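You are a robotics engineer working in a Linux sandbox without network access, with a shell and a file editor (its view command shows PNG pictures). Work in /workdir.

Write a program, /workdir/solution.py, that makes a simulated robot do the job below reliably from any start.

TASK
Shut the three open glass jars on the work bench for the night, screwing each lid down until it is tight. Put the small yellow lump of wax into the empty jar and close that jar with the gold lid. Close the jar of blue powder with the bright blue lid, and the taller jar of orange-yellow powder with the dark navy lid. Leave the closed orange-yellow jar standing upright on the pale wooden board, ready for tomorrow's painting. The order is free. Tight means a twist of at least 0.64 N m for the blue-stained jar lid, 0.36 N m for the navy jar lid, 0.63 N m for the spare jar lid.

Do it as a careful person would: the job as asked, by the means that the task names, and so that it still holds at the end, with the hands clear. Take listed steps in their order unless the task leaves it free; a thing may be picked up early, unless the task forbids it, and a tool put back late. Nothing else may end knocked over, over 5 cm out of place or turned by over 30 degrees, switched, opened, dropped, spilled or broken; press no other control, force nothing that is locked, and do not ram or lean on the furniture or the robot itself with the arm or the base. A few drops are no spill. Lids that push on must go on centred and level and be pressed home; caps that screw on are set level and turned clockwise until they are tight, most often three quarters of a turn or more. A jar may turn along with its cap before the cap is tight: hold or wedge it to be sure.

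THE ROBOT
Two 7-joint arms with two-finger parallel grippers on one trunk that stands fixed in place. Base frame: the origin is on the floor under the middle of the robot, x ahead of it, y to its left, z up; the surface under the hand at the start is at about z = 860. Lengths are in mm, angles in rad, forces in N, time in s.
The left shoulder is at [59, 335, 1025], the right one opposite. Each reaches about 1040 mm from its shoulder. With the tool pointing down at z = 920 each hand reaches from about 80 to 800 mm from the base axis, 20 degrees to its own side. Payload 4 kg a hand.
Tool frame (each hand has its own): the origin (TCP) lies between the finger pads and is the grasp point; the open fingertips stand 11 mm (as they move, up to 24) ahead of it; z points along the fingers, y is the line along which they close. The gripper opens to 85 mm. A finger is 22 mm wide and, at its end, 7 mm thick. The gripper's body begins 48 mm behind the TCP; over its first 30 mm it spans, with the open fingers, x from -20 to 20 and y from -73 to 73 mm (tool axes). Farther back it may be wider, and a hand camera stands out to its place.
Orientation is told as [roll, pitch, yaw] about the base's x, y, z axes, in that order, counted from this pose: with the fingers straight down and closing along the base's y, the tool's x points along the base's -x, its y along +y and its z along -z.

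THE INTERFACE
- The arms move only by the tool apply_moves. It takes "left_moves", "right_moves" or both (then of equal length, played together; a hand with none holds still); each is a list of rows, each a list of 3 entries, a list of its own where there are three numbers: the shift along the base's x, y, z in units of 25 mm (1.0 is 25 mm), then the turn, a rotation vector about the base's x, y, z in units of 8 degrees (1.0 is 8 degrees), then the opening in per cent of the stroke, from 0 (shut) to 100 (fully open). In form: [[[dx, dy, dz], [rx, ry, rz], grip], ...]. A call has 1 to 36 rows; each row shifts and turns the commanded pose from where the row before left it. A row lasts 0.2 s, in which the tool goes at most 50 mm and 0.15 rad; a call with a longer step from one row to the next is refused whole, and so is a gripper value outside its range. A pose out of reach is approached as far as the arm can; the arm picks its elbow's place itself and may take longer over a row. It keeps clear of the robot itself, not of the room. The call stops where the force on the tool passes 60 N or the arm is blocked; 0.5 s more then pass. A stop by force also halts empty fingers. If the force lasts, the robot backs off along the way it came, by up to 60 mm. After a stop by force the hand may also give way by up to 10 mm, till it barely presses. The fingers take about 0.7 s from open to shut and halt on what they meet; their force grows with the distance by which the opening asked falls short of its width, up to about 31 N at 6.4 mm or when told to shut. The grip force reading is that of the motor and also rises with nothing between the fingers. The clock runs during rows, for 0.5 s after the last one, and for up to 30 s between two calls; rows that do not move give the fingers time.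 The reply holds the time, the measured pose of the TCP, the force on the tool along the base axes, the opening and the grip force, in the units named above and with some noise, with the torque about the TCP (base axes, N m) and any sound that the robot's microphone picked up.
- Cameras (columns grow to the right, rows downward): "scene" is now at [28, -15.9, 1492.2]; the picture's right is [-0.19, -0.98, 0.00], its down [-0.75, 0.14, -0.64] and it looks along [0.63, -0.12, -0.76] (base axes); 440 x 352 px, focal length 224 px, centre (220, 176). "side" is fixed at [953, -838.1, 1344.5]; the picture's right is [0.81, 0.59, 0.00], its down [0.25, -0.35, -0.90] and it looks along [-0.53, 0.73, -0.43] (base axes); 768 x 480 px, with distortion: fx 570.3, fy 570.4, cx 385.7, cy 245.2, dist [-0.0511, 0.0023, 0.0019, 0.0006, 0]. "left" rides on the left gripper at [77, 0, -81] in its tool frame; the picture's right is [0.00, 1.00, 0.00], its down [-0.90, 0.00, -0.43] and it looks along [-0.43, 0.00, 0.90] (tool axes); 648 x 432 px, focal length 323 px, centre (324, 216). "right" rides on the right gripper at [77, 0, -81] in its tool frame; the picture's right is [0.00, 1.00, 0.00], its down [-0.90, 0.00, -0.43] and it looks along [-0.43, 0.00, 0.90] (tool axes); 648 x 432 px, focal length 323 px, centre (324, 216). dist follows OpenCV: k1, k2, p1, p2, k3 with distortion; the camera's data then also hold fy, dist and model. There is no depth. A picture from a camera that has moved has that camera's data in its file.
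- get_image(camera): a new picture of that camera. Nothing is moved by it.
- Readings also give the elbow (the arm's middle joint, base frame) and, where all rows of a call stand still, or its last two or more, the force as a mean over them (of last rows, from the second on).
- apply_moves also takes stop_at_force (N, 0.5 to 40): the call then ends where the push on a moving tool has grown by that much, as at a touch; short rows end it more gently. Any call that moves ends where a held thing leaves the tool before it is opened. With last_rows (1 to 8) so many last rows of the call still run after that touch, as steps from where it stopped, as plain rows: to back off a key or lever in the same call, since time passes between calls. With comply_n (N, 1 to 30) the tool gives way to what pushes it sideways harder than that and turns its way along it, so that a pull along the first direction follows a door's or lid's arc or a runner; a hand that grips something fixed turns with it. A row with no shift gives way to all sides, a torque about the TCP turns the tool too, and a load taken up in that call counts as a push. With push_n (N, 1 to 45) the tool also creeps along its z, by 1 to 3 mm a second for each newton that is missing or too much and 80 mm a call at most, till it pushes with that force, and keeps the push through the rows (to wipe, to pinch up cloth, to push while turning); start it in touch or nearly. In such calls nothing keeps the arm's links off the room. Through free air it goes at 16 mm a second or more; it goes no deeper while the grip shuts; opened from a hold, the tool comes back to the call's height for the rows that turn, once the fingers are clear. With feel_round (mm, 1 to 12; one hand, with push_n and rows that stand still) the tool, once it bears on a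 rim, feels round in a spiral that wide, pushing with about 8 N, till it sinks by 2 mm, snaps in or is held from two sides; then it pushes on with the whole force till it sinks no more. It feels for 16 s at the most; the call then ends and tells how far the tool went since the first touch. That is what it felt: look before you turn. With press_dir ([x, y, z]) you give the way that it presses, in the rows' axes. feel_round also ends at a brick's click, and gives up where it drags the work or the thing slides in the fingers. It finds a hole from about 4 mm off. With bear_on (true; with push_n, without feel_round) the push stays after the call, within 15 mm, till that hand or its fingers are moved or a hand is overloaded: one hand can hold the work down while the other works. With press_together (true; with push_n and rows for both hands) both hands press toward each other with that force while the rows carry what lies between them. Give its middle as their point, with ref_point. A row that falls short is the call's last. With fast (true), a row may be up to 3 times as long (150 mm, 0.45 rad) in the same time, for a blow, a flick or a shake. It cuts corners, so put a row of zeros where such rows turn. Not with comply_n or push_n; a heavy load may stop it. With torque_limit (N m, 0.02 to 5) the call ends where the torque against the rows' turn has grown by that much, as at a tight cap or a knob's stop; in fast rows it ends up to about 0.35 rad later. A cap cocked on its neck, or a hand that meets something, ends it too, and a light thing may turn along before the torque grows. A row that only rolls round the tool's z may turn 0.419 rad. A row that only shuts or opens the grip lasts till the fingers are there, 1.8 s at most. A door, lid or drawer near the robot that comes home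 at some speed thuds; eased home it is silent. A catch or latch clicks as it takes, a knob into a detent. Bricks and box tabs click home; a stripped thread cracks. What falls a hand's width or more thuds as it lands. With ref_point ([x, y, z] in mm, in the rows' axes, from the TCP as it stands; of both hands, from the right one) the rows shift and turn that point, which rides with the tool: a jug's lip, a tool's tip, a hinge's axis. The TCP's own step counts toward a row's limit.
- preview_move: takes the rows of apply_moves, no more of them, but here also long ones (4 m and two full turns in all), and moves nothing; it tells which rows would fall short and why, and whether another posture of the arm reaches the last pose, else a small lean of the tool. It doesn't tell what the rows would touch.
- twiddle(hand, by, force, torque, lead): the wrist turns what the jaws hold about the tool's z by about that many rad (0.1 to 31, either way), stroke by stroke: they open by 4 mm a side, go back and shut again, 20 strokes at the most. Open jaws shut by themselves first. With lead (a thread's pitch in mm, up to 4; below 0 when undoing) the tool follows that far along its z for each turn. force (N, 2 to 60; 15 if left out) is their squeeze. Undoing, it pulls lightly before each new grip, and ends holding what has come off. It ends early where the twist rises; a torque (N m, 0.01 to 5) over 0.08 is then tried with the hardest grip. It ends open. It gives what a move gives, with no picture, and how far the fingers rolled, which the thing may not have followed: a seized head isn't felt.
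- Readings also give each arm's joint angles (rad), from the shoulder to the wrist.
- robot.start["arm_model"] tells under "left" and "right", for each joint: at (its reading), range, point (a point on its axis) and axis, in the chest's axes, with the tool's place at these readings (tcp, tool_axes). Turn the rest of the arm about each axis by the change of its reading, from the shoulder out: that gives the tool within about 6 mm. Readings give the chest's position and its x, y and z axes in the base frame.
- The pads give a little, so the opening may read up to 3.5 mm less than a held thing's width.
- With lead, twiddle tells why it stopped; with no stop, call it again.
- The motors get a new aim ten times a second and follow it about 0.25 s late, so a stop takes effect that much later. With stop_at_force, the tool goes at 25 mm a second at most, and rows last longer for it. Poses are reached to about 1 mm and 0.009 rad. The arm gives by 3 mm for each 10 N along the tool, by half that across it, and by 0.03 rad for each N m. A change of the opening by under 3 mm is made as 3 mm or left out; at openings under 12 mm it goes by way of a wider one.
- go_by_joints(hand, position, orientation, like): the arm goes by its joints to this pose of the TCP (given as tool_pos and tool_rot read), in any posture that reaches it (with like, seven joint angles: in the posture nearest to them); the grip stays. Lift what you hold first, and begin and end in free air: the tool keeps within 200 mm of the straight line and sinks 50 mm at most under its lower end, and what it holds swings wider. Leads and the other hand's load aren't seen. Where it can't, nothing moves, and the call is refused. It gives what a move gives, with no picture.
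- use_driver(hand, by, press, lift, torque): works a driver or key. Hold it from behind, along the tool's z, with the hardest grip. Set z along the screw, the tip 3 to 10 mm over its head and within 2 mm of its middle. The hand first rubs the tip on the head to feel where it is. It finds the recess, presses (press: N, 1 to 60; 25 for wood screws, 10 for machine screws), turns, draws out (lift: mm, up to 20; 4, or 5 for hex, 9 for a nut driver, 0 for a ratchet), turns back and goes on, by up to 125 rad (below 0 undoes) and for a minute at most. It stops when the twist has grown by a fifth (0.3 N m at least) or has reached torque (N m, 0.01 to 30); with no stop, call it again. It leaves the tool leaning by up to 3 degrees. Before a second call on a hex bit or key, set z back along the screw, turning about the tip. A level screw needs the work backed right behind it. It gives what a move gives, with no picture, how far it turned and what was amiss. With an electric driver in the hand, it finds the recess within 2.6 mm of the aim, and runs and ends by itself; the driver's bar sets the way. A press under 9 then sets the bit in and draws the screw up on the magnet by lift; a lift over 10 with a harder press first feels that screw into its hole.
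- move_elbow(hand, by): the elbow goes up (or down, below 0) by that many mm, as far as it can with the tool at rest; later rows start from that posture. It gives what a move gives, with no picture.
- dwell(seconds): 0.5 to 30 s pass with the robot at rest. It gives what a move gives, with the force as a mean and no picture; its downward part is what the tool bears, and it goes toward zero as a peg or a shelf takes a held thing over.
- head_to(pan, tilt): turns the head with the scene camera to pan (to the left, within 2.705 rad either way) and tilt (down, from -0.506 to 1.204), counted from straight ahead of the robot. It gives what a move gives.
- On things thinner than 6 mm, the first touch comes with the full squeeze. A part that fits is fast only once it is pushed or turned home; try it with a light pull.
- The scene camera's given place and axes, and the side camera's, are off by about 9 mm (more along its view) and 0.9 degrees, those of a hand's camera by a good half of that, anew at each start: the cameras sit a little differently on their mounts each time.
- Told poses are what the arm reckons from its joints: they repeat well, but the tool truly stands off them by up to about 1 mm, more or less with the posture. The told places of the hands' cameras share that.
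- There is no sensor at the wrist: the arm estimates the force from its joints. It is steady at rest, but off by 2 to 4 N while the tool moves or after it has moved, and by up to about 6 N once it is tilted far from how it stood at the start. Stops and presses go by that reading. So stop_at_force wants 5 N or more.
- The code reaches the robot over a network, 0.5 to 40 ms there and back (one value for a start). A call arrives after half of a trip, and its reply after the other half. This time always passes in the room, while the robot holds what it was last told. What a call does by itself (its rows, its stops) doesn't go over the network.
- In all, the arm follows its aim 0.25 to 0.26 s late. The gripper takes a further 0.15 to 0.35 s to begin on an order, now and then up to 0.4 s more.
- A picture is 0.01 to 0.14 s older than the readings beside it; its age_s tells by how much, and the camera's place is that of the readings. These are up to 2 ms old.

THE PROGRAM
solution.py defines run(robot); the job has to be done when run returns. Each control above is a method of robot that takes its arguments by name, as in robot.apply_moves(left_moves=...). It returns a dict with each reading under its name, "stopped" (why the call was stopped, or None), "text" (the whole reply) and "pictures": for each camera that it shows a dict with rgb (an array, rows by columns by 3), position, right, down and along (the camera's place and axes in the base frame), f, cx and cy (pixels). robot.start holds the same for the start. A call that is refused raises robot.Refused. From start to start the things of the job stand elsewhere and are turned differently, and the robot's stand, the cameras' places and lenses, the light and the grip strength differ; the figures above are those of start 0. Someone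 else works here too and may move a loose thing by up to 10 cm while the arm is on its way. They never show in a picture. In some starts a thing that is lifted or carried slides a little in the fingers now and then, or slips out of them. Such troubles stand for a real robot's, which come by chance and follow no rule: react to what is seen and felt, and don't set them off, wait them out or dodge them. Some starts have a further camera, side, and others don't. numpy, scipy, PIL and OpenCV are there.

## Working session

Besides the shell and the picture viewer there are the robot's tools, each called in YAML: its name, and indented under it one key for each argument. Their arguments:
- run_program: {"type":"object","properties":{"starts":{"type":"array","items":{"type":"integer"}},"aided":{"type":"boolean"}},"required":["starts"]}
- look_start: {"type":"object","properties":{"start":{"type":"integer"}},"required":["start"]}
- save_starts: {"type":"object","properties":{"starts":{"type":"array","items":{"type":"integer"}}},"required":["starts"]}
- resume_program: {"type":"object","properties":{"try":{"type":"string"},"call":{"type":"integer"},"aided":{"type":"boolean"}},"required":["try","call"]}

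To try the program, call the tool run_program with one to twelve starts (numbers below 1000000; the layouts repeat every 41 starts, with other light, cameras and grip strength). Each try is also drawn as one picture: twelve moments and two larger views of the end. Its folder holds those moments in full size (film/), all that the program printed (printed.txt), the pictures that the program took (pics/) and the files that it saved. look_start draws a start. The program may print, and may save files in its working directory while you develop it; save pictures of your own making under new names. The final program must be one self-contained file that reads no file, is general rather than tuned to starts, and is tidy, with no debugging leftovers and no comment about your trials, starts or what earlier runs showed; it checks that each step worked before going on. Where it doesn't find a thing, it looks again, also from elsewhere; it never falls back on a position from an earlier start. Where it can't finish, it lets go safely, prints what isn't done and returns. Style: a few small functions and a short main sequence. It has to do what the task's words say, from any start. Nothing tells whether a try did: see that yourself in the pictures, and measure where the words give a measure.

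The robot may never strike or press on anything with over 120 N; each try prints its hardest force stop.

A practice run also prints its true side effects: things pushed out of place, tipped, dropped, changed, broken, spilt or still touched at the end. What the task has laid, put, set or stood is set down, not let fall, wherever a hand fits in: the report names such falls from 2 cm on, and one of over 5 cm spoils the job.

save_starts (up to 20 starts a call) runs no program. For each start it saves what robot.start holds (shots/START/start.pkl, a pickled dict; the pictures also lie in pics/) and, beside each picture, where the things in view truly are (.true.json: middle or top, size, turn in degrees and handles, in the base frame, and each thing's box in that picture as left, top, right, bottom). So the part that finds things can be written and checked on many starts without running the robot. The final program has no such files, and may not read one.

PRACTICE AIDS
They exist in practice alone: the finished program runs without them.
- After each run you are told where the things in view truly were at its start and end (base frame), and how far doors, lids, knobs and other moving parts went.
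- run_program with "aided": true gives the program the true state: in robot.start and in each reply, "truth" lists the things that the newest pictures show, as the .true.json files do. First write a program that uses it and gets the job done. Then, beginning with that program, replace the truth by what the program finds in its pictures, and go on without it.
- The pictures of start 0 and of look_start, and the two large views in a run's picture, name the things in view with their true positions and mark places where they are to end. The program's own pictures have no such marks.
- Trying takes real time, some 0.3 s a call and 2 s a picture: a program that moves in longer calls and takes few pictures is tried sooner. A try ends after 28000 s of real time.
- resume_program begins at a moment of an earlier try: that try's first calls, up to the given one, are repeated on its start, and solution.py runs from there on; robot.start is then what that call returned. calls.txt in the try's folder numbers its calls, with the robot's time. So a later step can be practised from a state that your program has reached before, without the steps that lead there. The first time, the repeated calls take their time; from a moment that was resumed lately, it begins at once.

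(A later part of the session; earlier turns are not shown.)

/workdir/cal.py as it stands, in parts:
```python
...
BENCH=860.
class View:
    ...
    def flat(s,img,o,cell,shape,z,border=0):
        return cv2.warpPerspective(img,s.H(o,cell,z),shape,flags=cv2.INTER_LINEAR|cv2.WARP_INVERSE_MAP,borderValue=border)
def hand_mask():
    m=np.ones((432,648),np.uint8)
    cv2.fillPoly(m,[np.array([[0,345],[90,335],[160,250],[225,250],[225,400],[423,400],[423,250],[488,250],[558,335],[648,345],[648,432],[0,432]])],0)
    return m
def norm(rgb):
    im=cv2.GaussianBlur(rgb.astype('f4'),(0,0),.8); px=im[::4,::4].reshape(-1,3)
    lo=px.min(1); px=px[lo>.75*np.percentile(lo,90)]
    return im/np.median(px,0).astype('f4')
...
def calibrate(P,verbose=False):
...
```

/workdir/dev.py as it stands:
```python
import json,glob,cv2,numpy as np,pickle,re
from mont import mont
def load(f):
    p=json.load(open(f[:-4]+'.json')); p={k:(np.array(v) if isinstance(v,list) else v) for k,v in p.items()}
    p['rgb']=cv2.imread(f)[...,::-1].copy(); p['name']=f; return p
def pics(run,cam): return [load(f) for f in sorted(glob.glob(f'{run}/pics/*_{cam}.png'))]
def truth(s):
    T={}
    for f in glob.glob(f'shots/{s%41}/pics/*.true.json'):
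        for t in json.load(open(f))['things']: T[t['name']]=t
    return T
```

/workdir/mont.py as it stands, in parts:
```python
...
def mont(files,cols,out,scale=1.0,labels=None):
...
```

run_program:
  starts: [1,2,3,6,8,13,16,27]
  aided: true

```text
start 1: the program ran to its end; ended at 43 s after 31 calls; force stops 0; side effects: none; picture: runs/013_start1/film.png
truly, at the start (base frame, mm): wax lump middle [260.0, 54.0, 865.0], turned 26.0 degrees; spare jar middle [558.0, 211.0, 903.0], turned 28.0 degrees; blue pigment jar middle [905.0, 222.0, 903.0], turned 136.0 degrees; ochre pigment jar middle [539.0, 94.0, 918.0], turned -55.0 degrees; birch painting panel middle [749.0, -323.0, 869.0], turned 3.0 degrees; navy jar lid middle [390.0, 0.0, 865.0], turned -90.0 degrees; dried dye root middle [560.0, 96.0, 952.0], turned -85.0 degrees; white tissue middle [547.0, -124.0, 861.0], its own corners [[518.0, -50.0, 861.0], [477.0, -162.0, 860.0], [575.0, -198.0, 860.0], [616.0, -86.0, 862.0]], 100% lying open; lilac tissue middle [549.0, -103.0, 860.0], its own corners [[527.0, -26.0, 860.0], [476.0, -135.0, 860.0], [571.0, -179.0, 860.0], [622.0, -71.0, 860.0]], 100% lying open; pencil middle [571.0, -42.0, 863.0], turned 157.0 degrees; spare jar lid middle [330.0, 250.0, 865.0], turned -90.0 degrees; blue-stained jar lid middle [430.0, 300.0, 865.0], turned -90.0 degrees
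truly, at the end (base frame, mm): wax lump middle [260.0, 54.0, 865.0], turned 26.0 degrees; spare jar middle [558.0, 211.0, 903.0], turned 28.0 degrees; blue pigment jar middle [905.0, 222.0, 903.0], turned 136.0 degrees; ochre pigment jar middle [539.0, 94.0, 918.0], turned -55.0 degrees; birch painting panel middle [749.0, -323.0, 869.0], turned 3.0 degrees; spare jar lid middle [330.0, 250.0, 865.0], turned -90.0 degrees; blue-stained jar lid middle [430.0, 300.0, 865.0], turned -90.0 degrees; batch stamp middle [430.0, -570.0, 899.0], turned -90.0 degrees; recipe card middle [280.0, -630.0, 860.0], its own corners [[238.0, -569.0, 860.0], [246.0, -696.0, 860.0], [322.0, -691.0, 860.0], [313.0, -564.0, 860.0]], 100% lying open; pigment spoon middle [550.0, 375.0, 867.0], turned 5.0 degrees; sponge middle [580.0, -570.0, 876.0]
truly, parts that move: right hot plate heat dial turns from 210 (shut) to 0 (open) degrees: 210 at the start, 210 to 210 on the way, 210 at the end; left hot plate heat dial turns from 210 (shut) to 0 (open) degrees: 210 at the start, 210 to 210 on the way, 210 at the end
left 4 131.73674506378245 [3.058, -0.846, 1.592, 1.262, 1.616, 1.6, -1.306]
right 4 84.09976218753533 [3.056, -0.777, 1.628, 1.36, 1.585, 1.737, -1.55]
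grip 17.1 16.0

start 2: the program ran to its end; ended at 40 s after 31 calls; force stops 0; side effects: none; picture: runs/013_start2/film.png
truly, at the start (base frame, mm): wax lump middle [548.0, -134.0, 865.0], turned -99.0 degrees; spare jar middle [749.0, 127.0, 903.0], turned -129.0 degrees; blue pigment jar middle [766.0, 317.0, 903.0], turned 116.0 degrees; ochre pigment jar middle [764.0, -170.0, 918.0], turned -89.0 degrees; birch painting panel middle [545.0, -315.0, 869.0], turned 64.0 degrees; spare jar lid middle [480.0, 300.0, 865.0], turned -90.0 degrees; navy jar lid middle [540.0, 50.0, 865.0], turned -90.0 degrees; blue-stained jar lid middle [580.0, 350.0, 865.0], turned -90.0 degrees; white tissue middle [697.0, -74.0, 861.0], its own corners [[668.0, 0.0, 861.0], [627.0, -112.0, 860.0], [725.0, -148.0, 860.0], [766.0, -36.0, 862.0]], 100% lying open; lilac tissue middle [699.0, -53.0, 860.0], its own corners [[677.0, 24.0, 860.0], [626.0, -85.0, 860.0], [721.0, -129.0, 860.0], [772.0, -21.0, 860.0]], 100% lying open
truly, at the end (base frame, mm): wax lump middle [548.0, -134.0, 865.0], turned -99.0 degrees; spare jar middle [749.0, 127.0, 903.0], turned -129.0 degrees; blue pigment jar middle [766.0, 317.0, 903.0], turned 116.0 degrees; ochre pigment jar middle [764.0, -170.0, 918.0], turned -89.0 degrees; birch painting panel middle [545.0, -315.0, 869.0], turned 64.0 degrees; spare jar lid middle [480.0, 300.0, 865.0], turned -90.0 degrees; recipe card middle [430.0, -580.0, 860.0], its own corners [[388.0, -519.0, 860.0], [396.0, -646.0, 860.0], [472.0, -641.0, 860.0], [463.0, -514.0, 860.0]], 100% lying open; batch stamp middle [580.0, -520.0, 899.0], turned -90.0 degrees; blue-stained jar lid middle [580.0, 350.0, 865.0], turned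 -90.0 degrees
truly, parts that move: right hot plate heat dial turns from 210 (shut) to 0 (open) degrees: 210 at the start, 210 to 210 on the way, 210 at the end
left 4 132.45874829545986 [3.056, -0.817, 1.642, 1.26, 1.571, 1.559, -1.306]
right 4 83.70967685996644 [3.061, -0.815, 1.573, 1.361, 1.637, 1.794, -1.569]
grip 28.9 28.3

start 3: the program ran to its end; ended at 29 s after 31 calls; force stops 0; side effects: none; picture: runs/013_start3/film.png
truly, at the start (base frame, mm): wax lump middle [570.0, 108.0, 865.0], turned 10.0 degrees; spare jar middle [390.0, 285.0, 903.0], turned 85.0 degrees; blue pigment jar middle [719.0, 137.0, 903.0], turned -104.0 degrees; ochre pigment jar middle [685.0, 246.0, 918.0], turned 150.0 degrees; birch painting panel middle [811.0, -297.0, 869.0], turned -5.0 degrees; spare jar lid middle [480.0, 300.0, 865.0], turned -90.0 degrees; blue-stained jar lid middle [580.0, 350.0, 865.0], turned -90.0 degrees; pigment spoon middle [700.0, 425.0, 867.0], turned 5.0 degrees; weighing dish middle [500.0, 740.0, 875.0], turned -90.0 degrees; granite grinding slab middle [715.0, 585.0, 870.0], turned -87.0 degrees; navy jar lid middle [540.0, 50.0, 865.0], turned -90.0 degrees; porcelain muller middle [635.0, 760.0, 911.0], turned -90.0 degrees
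truly, at the end (base frame, mm): wax lump middle [570.0, 108.0, 865.0], turned 10.0 degrees; spare jar middle [390.0, 285.0, 903.0], turned 85.0 degrees; blue pigment jar middle [719.0, 137.0, 903.0], turned -104.0 degrees; ochre pigment jar middle [685.0, 246.0, 918.0], turned 150.0 degrees; birch painting panel middle [811.0, -297.0, 869.0], turned -5.0 degrees; spare jar lid middle [480.0, 300.0, 865.0], turned -90.0 degrees; blue-stained jar lid middle [580.0, 350.0, 865.0], turned -90.0 degrees; pigment spoon middle [700.0, 425.0, 867.0], turned 5.0 degrees; recipe card middle [430.0, -580.0, 860.0], its own corners [[388.0, -519.0, 860.0], [396.0, -646.0, 860.0], [472.0, -641.0, 860.0], [463.0, -514.0, 860.0]], 100% lying open; weighing dish middle [500.0, 740.0, 875.0], turned -90.0 degrees; granite grinding slab middle [715.0, 585.0, 870.0], turned -87.0 degrees; batch stamp middle [580.0, -520.0, 899.0], turned -90.0 degrees; porcelain muller middle [635.0, 760.0, 911.0], turned -90.0 degrees
left 0 206.09204254410216 [0.536, 0.836, 2.051, 1.379, -0.84, 2.051, -3.058]
left 1 140.58812183111343 [0.541, 0.836, 2.058, 1.388, -0.845, 2.047, -3.061]
left 2 279.73283682828514 [0.534, 0.834, 2.051, 1.389, -0.846, 2.051, -3.061]
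left 3 439.61669668018754 [0.539, 0.836, 2.053, 1.393, -0.846, 2.049, -3.061]
left 4 428.74449267599925 [0.546, 0.836, 2.061, 1.401, -0.852, 2.046, -3.067]
left 5 351.3152715154865 [0.553, 0.838, 2.065, 1.41, -0.85, 2.044, -3.067]
left 6 162.78187859832556 [0.557, 0.833, 2.07, 1.421, -0.85, 2.042, -3.065]
right 4 84.34957024194016 [3.056, -0.77, 1.641, 1.358, 1.576, 1.728, -1.555]
grip 22.4 23.3

start 6: the program ran to its end; ended at 42 s after 31 calls; force stops 0; side effects: none; picture: runs/013_start6/film.png
truly, at the start (base frame, mm): wax lump middle [430.0, 133.0, 865.0], turned 38.0 degrees; spare jar middle [445.0, 201.0, 903.0], turned -105.0 degrees; blue pigment jar middle [882.0, 265.0, 903.0], turned 51.0 degrees; ochre pigment jar middle [703.0, -118.0, 918.0], turned -43.0 degrees; birch painting panel middle [703.0, -308.0, 869.0], turned -57.0 degrees; navy jar lid middle [340.0, 50.0, 865.0], turned -90.0 degrees; white tissue middle [497.0, -74.0, 861.0], its own corners [[468.0, 0.0, 861.0], [427.0, -112.0, 860.0], [525.0, -148.0, 860.0], [566.0, -36.0, 862.0]], 100% lying open; lilac tissue middle [499.0, -53.0, 860.0], its own corners [[477.0, 24.0, 860.0], [426.0, -85.0, 860.0], [521.0, -129.0, 860.0], [572.0, -21.0, 860.0]], 100% lying open; spare jar lid middle [280.0, 300.0, 865.0], turned -90.0 degrees; pencil middle [521.0, 8.0, 863.0], turned 157.0 degrees; blue-stained jar lid middle [380.0, 350.0, 865.0], turned -90.0 degrees; tin of yellow wax middle [711.0, 8.0, 918.0], turned -90.0 degrees
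truly, at the end (base frame, mm): wax lump middle [430.0, 133.0, 865.0], turned 38.0 degrees; spare jar middle [445.0, 201.0, 903.0], turned -105.0 degrees; blue pigment jar middle [882.0, 265.0, 903.0], turned 51.0 degrees; ochre pigment jar middle [703.0, -118.0, 918.0], turned -43.0 degrees; birch painting panel middle [703.0, -308.0, 869.0], turned -57.0 degrees; batch stamp middle [380.0, -520.0, 899.0], turned -90.0 degrees; blue-stained jar lid middle [380.0, 350.0, 865.0], turned -90.0 degrees; spare jar lid middle [280.0, 300.0, 865.0], turned -90.0 degrees; recipe card middle [230.0, -580.0, 860.0], its own corners [[188.0, -519.0, 860.0], [196.0, -646.0, 860.0], [272.0, -641.0, 860.0], [263.0, -514.0, 860.0]], 100% lying open; pigment spoon middle [500.0, 425.0, 867.0], turned 5.0 degrees; sponge middle [530.0, -520.0, 876.0]; granite grinding slab middle [515.0, 585.0, 870.0], turned -87.0 degrees; navy jar lid middle [340.0, 50.0, 865.0], turned -90.0 degrees
truly, parts that move: right hot plate heat dial turns from 210 (shut) to 0 (open) degrees: 210 at the start, 210 to 210 on the way, 210 at the end; paint cleaner spray trigger turns from 0 (shut) to 20 (open) degrees: -0 at the start, -0 to -0 on the way, -0 at the end; timer dial turns from 0 (shut) to 355 (open) degrees: 0 at the start, 0 to 0 on the way, 0 at the end
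right 4 84.57381391423708 [3.06, -0.775, 1.635, 1.358, 1.587, 1.738, -1.559]
grip 23.5 23.9

start 8: the program ran to its end; ended at 28 s after 31 calls; force stops 0; side effects: none; picture: runs/013_start8/film.png
truly, at the start (base frame, mm): wax lump middle [465.0, 83.0, 865.0], turned -17.0 degrees; spare jar middle [394.0, 39.0, 903.0], turned -119.0 degrees; blue pigment jar middle [687.0, 247.0, 903.0], turned -39.0 degrees; ochre pigment jar middle [690.0, 143.0, 918.0], turned 79.0 degrees; birch painting panel middle [588.0, -253.0, 869.0], turned -28.0 degrees; spare jar lid middle [480.0, 300.0, 865.0], turned -90.0 degrees; blue-stained jar lid middle [580.0, 350.0, 865.0], turned -90.0 degrees; navy jar lid middle [540.0, 50.0, 865.0], turned -90.0 degrees; pigment spoon middle [700.0, 425.0, 867.0], turned 5.0 degrees; white tissue middle [697.0, -74.0, 861.0], its own corners [[668.0, 0.0, 861.0], [627.0, -112.0, 860.0], [725.0, -148.0, 860.0], [766.0, -36.0, 862.0]], 100% lying open; lilac tissue middle [699.0, -53.0, 860.0], its own corners [[677.0, 24.0, 860.0], [626.0, -85.0, 860.0], [721.0, -129.0, 860.0], [772.0, -21.0, 860.0]], 100% lying open
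truly, at the end (base frame, mm): wax lump middle [465.0, 83.0, 865.0], turned -17.0 degrees; spare jar middle [394.0, 39.0, 903.0], turned -119.0 degrees; blue pigment jar middle [687.0, 247.0, 903.0], turned -39.0 degrees; ochre pigment jar middle [690.0, 143.0, 918.0], turned 79.0 degrees; birch painting panel middle [588.0, -253.0, 869.0], turned -28.0 degrees; spare jar lid middle [480.0, 300.0, 865.0], turned -90.0 degrees; blue-stained jar lid middle [580.0, 350.0, 865.0], turned -90.0 degrees; recipe card middle [430.0, -580.0, 860.0], its own corners [[388.0, -519.0, 860.0], [396.0, -646.0, 860.0], [472.0, -641.0, 860.0], [463.0, -514.0, 860.0]], 100% lying open; navy jar lid middle [540.0, 50.0, 865.0], turned -90.0 degrees; pigment spoon middle [700.0, 425.0, 867.0], turned 5.0 degrees; batch stamp middle [580.0, -520.0, 899.0], turned -90.0 degrees
left 0 131.47490254797685 [0.867, 0.831, 2.14, 1.471, -0.785, 2.051, -3.063]
left 1 120.90980109155753 [0.866, 0.831, 2.138, 1.475, -0.785, 2.047, -3.06]
left 2 245.08253711760045 [0.862, 0.831, 2.136, 1.478, -0.791, 2.047, -3.063]
left 3 383.61493714400643 [0.862, 0.831, 2.136, 1.478, -0.791, 2.047, -3.063]
left 4 337.6429771222852 [0.869, 0.833, 2.145, 1.491, -0.796, 2.042, -3.067]
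left 5 250.73639544350155 [0.866, 0.831, 2.142, 1.492, -0.799, 2.044, -3.067]
left 6 124.6390388281296 [0.864, 0.831, 2.143, 1.496, -0.798, 2.044, -3.07]
right 4 85.35092266636603 [3.06, -0.764, 1.656, 1.354, 1.569, 1.721, -1.553]
grip 21.7 22.7

start 13: the program ran to its end; ended at 40 s after 31 calls; force stops 0; side effects: none; picture: runs/013_start13/film.png
truly, at the start (base frame, mm): wax lump middle [408.0, -344.0, 865.0], turned -19.0 degrees; spare jar middle [324.0, 57.0, 903.0], turned -59.0 degrees; blue pigment jar middle [644.0, 208.0, 903.0], turned -83.0 degrees; ochre pigment jar middle [614.0, 95.0, 918.0], turned -63.0 degrees; birch painting panel middle [862.0, -416.0, 869.0], turned -101.0 degrees; spare jar lid middle [430.0, 200.0, 865.0], turned -90.0 degrees; blue-stained jar lid middle [530.0, 250.0, 865.0], turned -90.0 degrees; dried dye root middle [635.0, 94.0, 952.0], turned -93.0 degrees; navy jar lid middle [490.0, -50.0, 865.0], turned -90.0 degrees; pigment spoon middle [650.0, 325.0, 867.0], turned 5.0 degrees; white tissue middle [647.0, -174.0, 861.0], its own corners [[618.0, -100.0, 861.0], [577.0, -212.0, 860.0], [675.0, -248.0, 860.0], [716.0, -136.0, 862.0]], 100% lying open; lilac tissue middle [649.0, -153.0, 860.0], its own corners [[627.0, -76.0, 860.0], [576.0, -185.0, 860.0], [671.0, -229.0, 860.0], [722.0, -121.0, 860.0]], 100% lying open; pencil middle [671.0, -92.0, 863.0], turned 157.0 degrees
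truly, at the end (base frame, mm): wax lump middle [408.0, -344.0, 865.0], turned -19.0 degrees; spare jar middle [324.0, 57.0, 903.0], turned -59.0 degrees; blue pigment jar middle [644.0, 208.0, 903.0], turned -83.0 degrees; ochre pigment jar middle [614.0, 95.0, 918.0], turned -63.0 degrees; birch painting panel middle [862.0, -416.0, 869.0], turned -101.0 degrees; spare jar lid middle [430.0, 200.0, 865.0], turned -90.0 degrees; blue-stained jar lid middle [530.0, 250.0, 865.0], turned -90.0 degrees; batch stamp middle [530.0, -620.0, 899.0], turned -90.0 degrees; recipe card middle [380.0, -680.0, 860.0], its own corners [[338.0, -619.0, 860.0], [346.0, -746.0, 860.0], [422.0, -741.0, 860.0], [413.0, -614.0, 860.0]], 100% lying open
truly, parts that move: right hot plate heat dial turns from 210 (shut) to 0 (open) degrees: 210 at the start, 210 to 210 on the way, 210 at the end
left 4 133.46332829657737 [3.06, -0.841, 1.606, 1.253, 1.606, 1.592, -1.292]
right 4 84.61164222493262 [3.058, -0.81, 1.58, 1.36, 1.632, 1.784, -1.555]
grip 34.4 34.5

start 16: the program ran to its end; ended at 41 s after 31 calls; force stops 0; side effects: none; picture: runs/013_start16/film.png
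truly, at the start (base frame, mm): wax lump middle [301.0, -3.0, 865.0], turned -94.0 degrees; spare jar middle [295.0, 83.0, 903.0], turned -161.0 degrees; blue pigment jar middle [530.0, 75.0, 903.0], turned 40.0 degrees; ochre pigment jar middle [611.0, -300.0, 918.0], turned 23.0 degrees; birch painting panel middle [421.0, -303.0, 869.0], turned 74.0 degrees; navy jar lid middle [440.0, -50.0, 865.0], turned -90.0 degrees; white tissue middle [597.0, -174.0, 861.0], its own corners [[568.0, -100.0, 861.0], [527.0, -212.0, 860.0], [625.0, -248.0, 860.0], [666.0, -136.0, 862.0]], 100% lying open; lilac tissue middle [599.0, -153.0, 860.0], its own corners [[577.0, -76.0, 860.0], [526.0, -185.0, 860.0], [621.0, -229.0, 860.0], [672.0, -121.0, 860.0]], 100% lying open; spare jar lid middle [380.0, 200.0, 865.0], turned -90.0 degrees; pencil middle [621.0, -92.0, 863.0], turned 157.0 degrees; blue-stained jar lid middle [480.0, 250.0, 865.0], turned -90.0 degrees
truly, at the end (base frame, mm): wax lump middle [301.0, -3.0, 865.0], turned -94.0 degrees; spare jar middle [295.0, 83.0, 903.0], turned -161.0 degrees; blue pigment jar middle [530.0, 75.0, 903.0], turned 40.0 degrees; ochre pigment jar middle [611.0, -300.0, 918.0], turned 23.0 degrees; birch painting panel middle [421.0, -303.0, 869.0], turned 74.0 degrees; spare jar lid middle [380.0, 200.0, 865.0], turned -90.0 degrees; blue-stained jar lid middle [480.0, 250.0, 865.0], turned -90.0 degrees; batch stamp middle [480.0, -620.0, 899.0], turned -90.0 degrees; recipe card middle [330.0, -680.0, 860.0], its own corners [[288.0, -619.0, 860.0], [296.0, -746.0, 860.0], [372.0, -741.0, 860.0], [363.0, -614.0, 860.0]], 100% lying open; weighing dish middle [400.0, 640.0, 875.0], turned -90.0 degrees
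truly, parts that move: right hot plate heat dial turns from 210 (shut) to 0 (open) degrees: 210 at the start, 210 to 210 on the way, 210 at the end; left hot plate heat dial turns from 210 (shut) to 0 (open) degrees: 210 at the start, 210 to 210 on the way, 210 at the end
left 4 131.47311512244625 [3.06, -0.857, 1.574, 1.258, 1.63, 1.62, -1.311]
right 4 84.37944062388652 [3.058, -0.775, 1.634, 1.358, 1.585, 1.738, -1.56]
grip 29.4 29.2

start 27: the program ran to its end; ended at 43 s after 31 calls; force stops 0; side effects: none; picture: runs/013_start27/film.png
truly, at the start (base frame, mm): wax lump middle [513.0, -185.0, 865.0], turned 169.0 degrees; spare jar middle [457.0, 167.0, 903.0], turned -29.0 degrees; blue pigment jar middle [831.0, 386.0, 903.0], turned -60.0 degrees; ochre pigment jar middle [731.0, 211.0, 918.0], turned -82.0 degrees; birch painting panel middle [825.0, -236.0, 869.0], turned 169.0 degrees; spare jar lid middle [480.0, 300.0, 865.0], turned -90.0 degrees; blue-stained jar lid middle [580.0, 350.0, 865.0], turned -90.0 degrees; navy jar lid middle [540.0, 50.0, 865.0], turned -90.0 degrees
truly, at the end (base frame, mm): wax lump middle [513.0, -185.0, 865.0], turned 169.0 degrees; spare jar middle [457.0, 167.0, 903.0], turned -29.0 degrees; blue pigment jar middle [831.0, 386.0, 903.0], turned -60.0 degrees; ochre pigment jar middle [731.0, 211.0, 918.0], turned -82.0 degrees; birch painting panel middle [825.0, -236.0, 869.0], turned 169.0 degrees; spare jar lid middle [480.0, 300.0, 865.0], turned -90.0 degrees; recipe card middle [430.0, -580.0, 860.0], its own corners [[388.0, -519.0, 860.0], [396.0, -646.0, 860.0], [472.0, -641.0, 860.0], [463.0, -514.0, 860.0]], 100% lying open; blue-stained jar lid middle [580.0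, 350.0, 865.0], turned -90.0 degrees; batch stamp middle [580.0, -520.0, 899.0], turned -90.0 degrees
right 4 85.02764256405091 [3.06, -0.777, 1.635, 1.354, 1.585, 1.733, -1.555]
grip 33.5 31.7
```

```bash
cd /workdir; cat > hull.py <<'E'
from cal import *
import sys
def bench2(rgb):
    n=norm(rgb); l=np.log(n.mean(2)+.02)
    g=cv2.GaussianBlur(l,(0,0),1.0)
    gm=np.hypot(cv2.Sobel(g,-1,1,0),cv2.Sobel(g,-1,0,1))/8
    m=((n.min(2)>.45)&(np.ptp(n,axis=2)<.16)&(gm<.02)).astype('u1')&hand_mask()
    m=cv2.morphologyEx(m,cv2.MORPH_OPEN,np.ones((5,5)))
    k,l,st,_=cv2.connectedComponentsWithStats(m,connectivity=4)
    a=st[:,4].copy(); a[0]=0
    m=(l==a.argmax()).astype('u1')
    k,l,st,_=cv2.connectedComponentsWithStats(1-m)
    return (m|(st[:,4]<60)[l]).astype('u1')
out=[];ms=[];cs=[]
for s in (1,2,6,13,16,27):
    V=[]
    for h in ('left','right'):
        P=pics(f'runs/013_start{s}',h); m=calibrate(P,True); V+=[View(p,m) for p in P]
    B=[bench2(v.rgb) for v in V]
    if s==2: ms=[(v.rgb[...,::-1]*(.5+.5*b[...,None])).astype('u1') for v,b in zip(V,B)]
    o,cell,shape=(150,-750),3,(330,480)
    occ=np.ones(shape[::-1],bool); Ht=np.zeros(shape[::-1])
    for z in range(0,200,8):
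        free=sum(v.flat(b,o,cell,shape,BENCH+z).astype(int) for v,b in zip(V,B))
        occ&=free<1; Ht[occ]=z+8
    im=cv2.applyColorMap((Ht*1.25).astype('u1'),cv2.COLORMAP_TURBO)
    out.append(cv2.resize(im.transpose(1,0,2)[::-1,::-1],None,fx=1.35,fy=1.35,interpolation=0))
    W=np.array([v.flat(b,o,cell,shape,BENCH) for v,b in zip(V,B)])[...,None]
    C=np.array([v.flat(norm(v.rgb),o,cell,shape,BENCH) for v in V]); C=(C*W).sum(0)/np.maximum(W.sum(0),1)
    C=C-C.mean(2,keepdims=True)
    cs.append(cv2.resize(np.clip(128+C[...,::-1]*2000,0,255).astype('u1').transpose(1,0,2)[::-1,::-1],None,fx=1.35,fy=1.35,interpolation=0))
mont(out+cs[:3],3,'v/a.png'); mont(ms,4,'v/b.png',.6)
E
python3 hull.py | cut -d']' -f2-
```

```text
 734 inl 0.47 med 1.12 [-7.9 -8.3  4.2 -0.9 -0.4 -3.8  1.2]
 1717 inl 0.66 med 0.56 [ 3.5  5.6  6.7  1.3  0.  -7.3  0.3]
 1191 inl 0.66 med 0.47 [ 1.8  1.  -6.8 -1.5  2.2 -2.   0.2]
 1098 inl 0.74 med 0.4 [ 1.6 -2.2  6.8  3.4 -2.5  0.9 -0.5]
 848 inl 0.41 med 1.73 [ 2.  -0.3  0.7 -0.9 -4.3  1.1  0.5]
 819 inl 0.6 med 0.58 [ 2.  -1.  -9.  -0.7 -0.4  2.2 -0.3]
 780 inl 0.41 med 1.51 [ 1.1 -3.8 -7.2  0.7 -1.2  3.8  0.8]
 1371 inl 0.64 med 0.56 [-3.3 -3.6 -2.3 -3.5  0.9 -2.9 -0.6]
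 944 inl 0.51 med 0.95 [ 4.5  0.6  5.5 -1.8 -2.7  0.5 -0.4]
 978 inl 0.55 med 0.86 [ 2.4  1.7 -6.8  0.2 -1.1 -2.5  0.3]
 1501 inl 0.5 med 1.0 [-1.2  0.9  1.7 -2.5 -2.6 -2.3  0.1]
 839 inl 0.64 med 0.57 [  2.2   2.1 -12.    5.   -1.7   5.2  -0.8]
```

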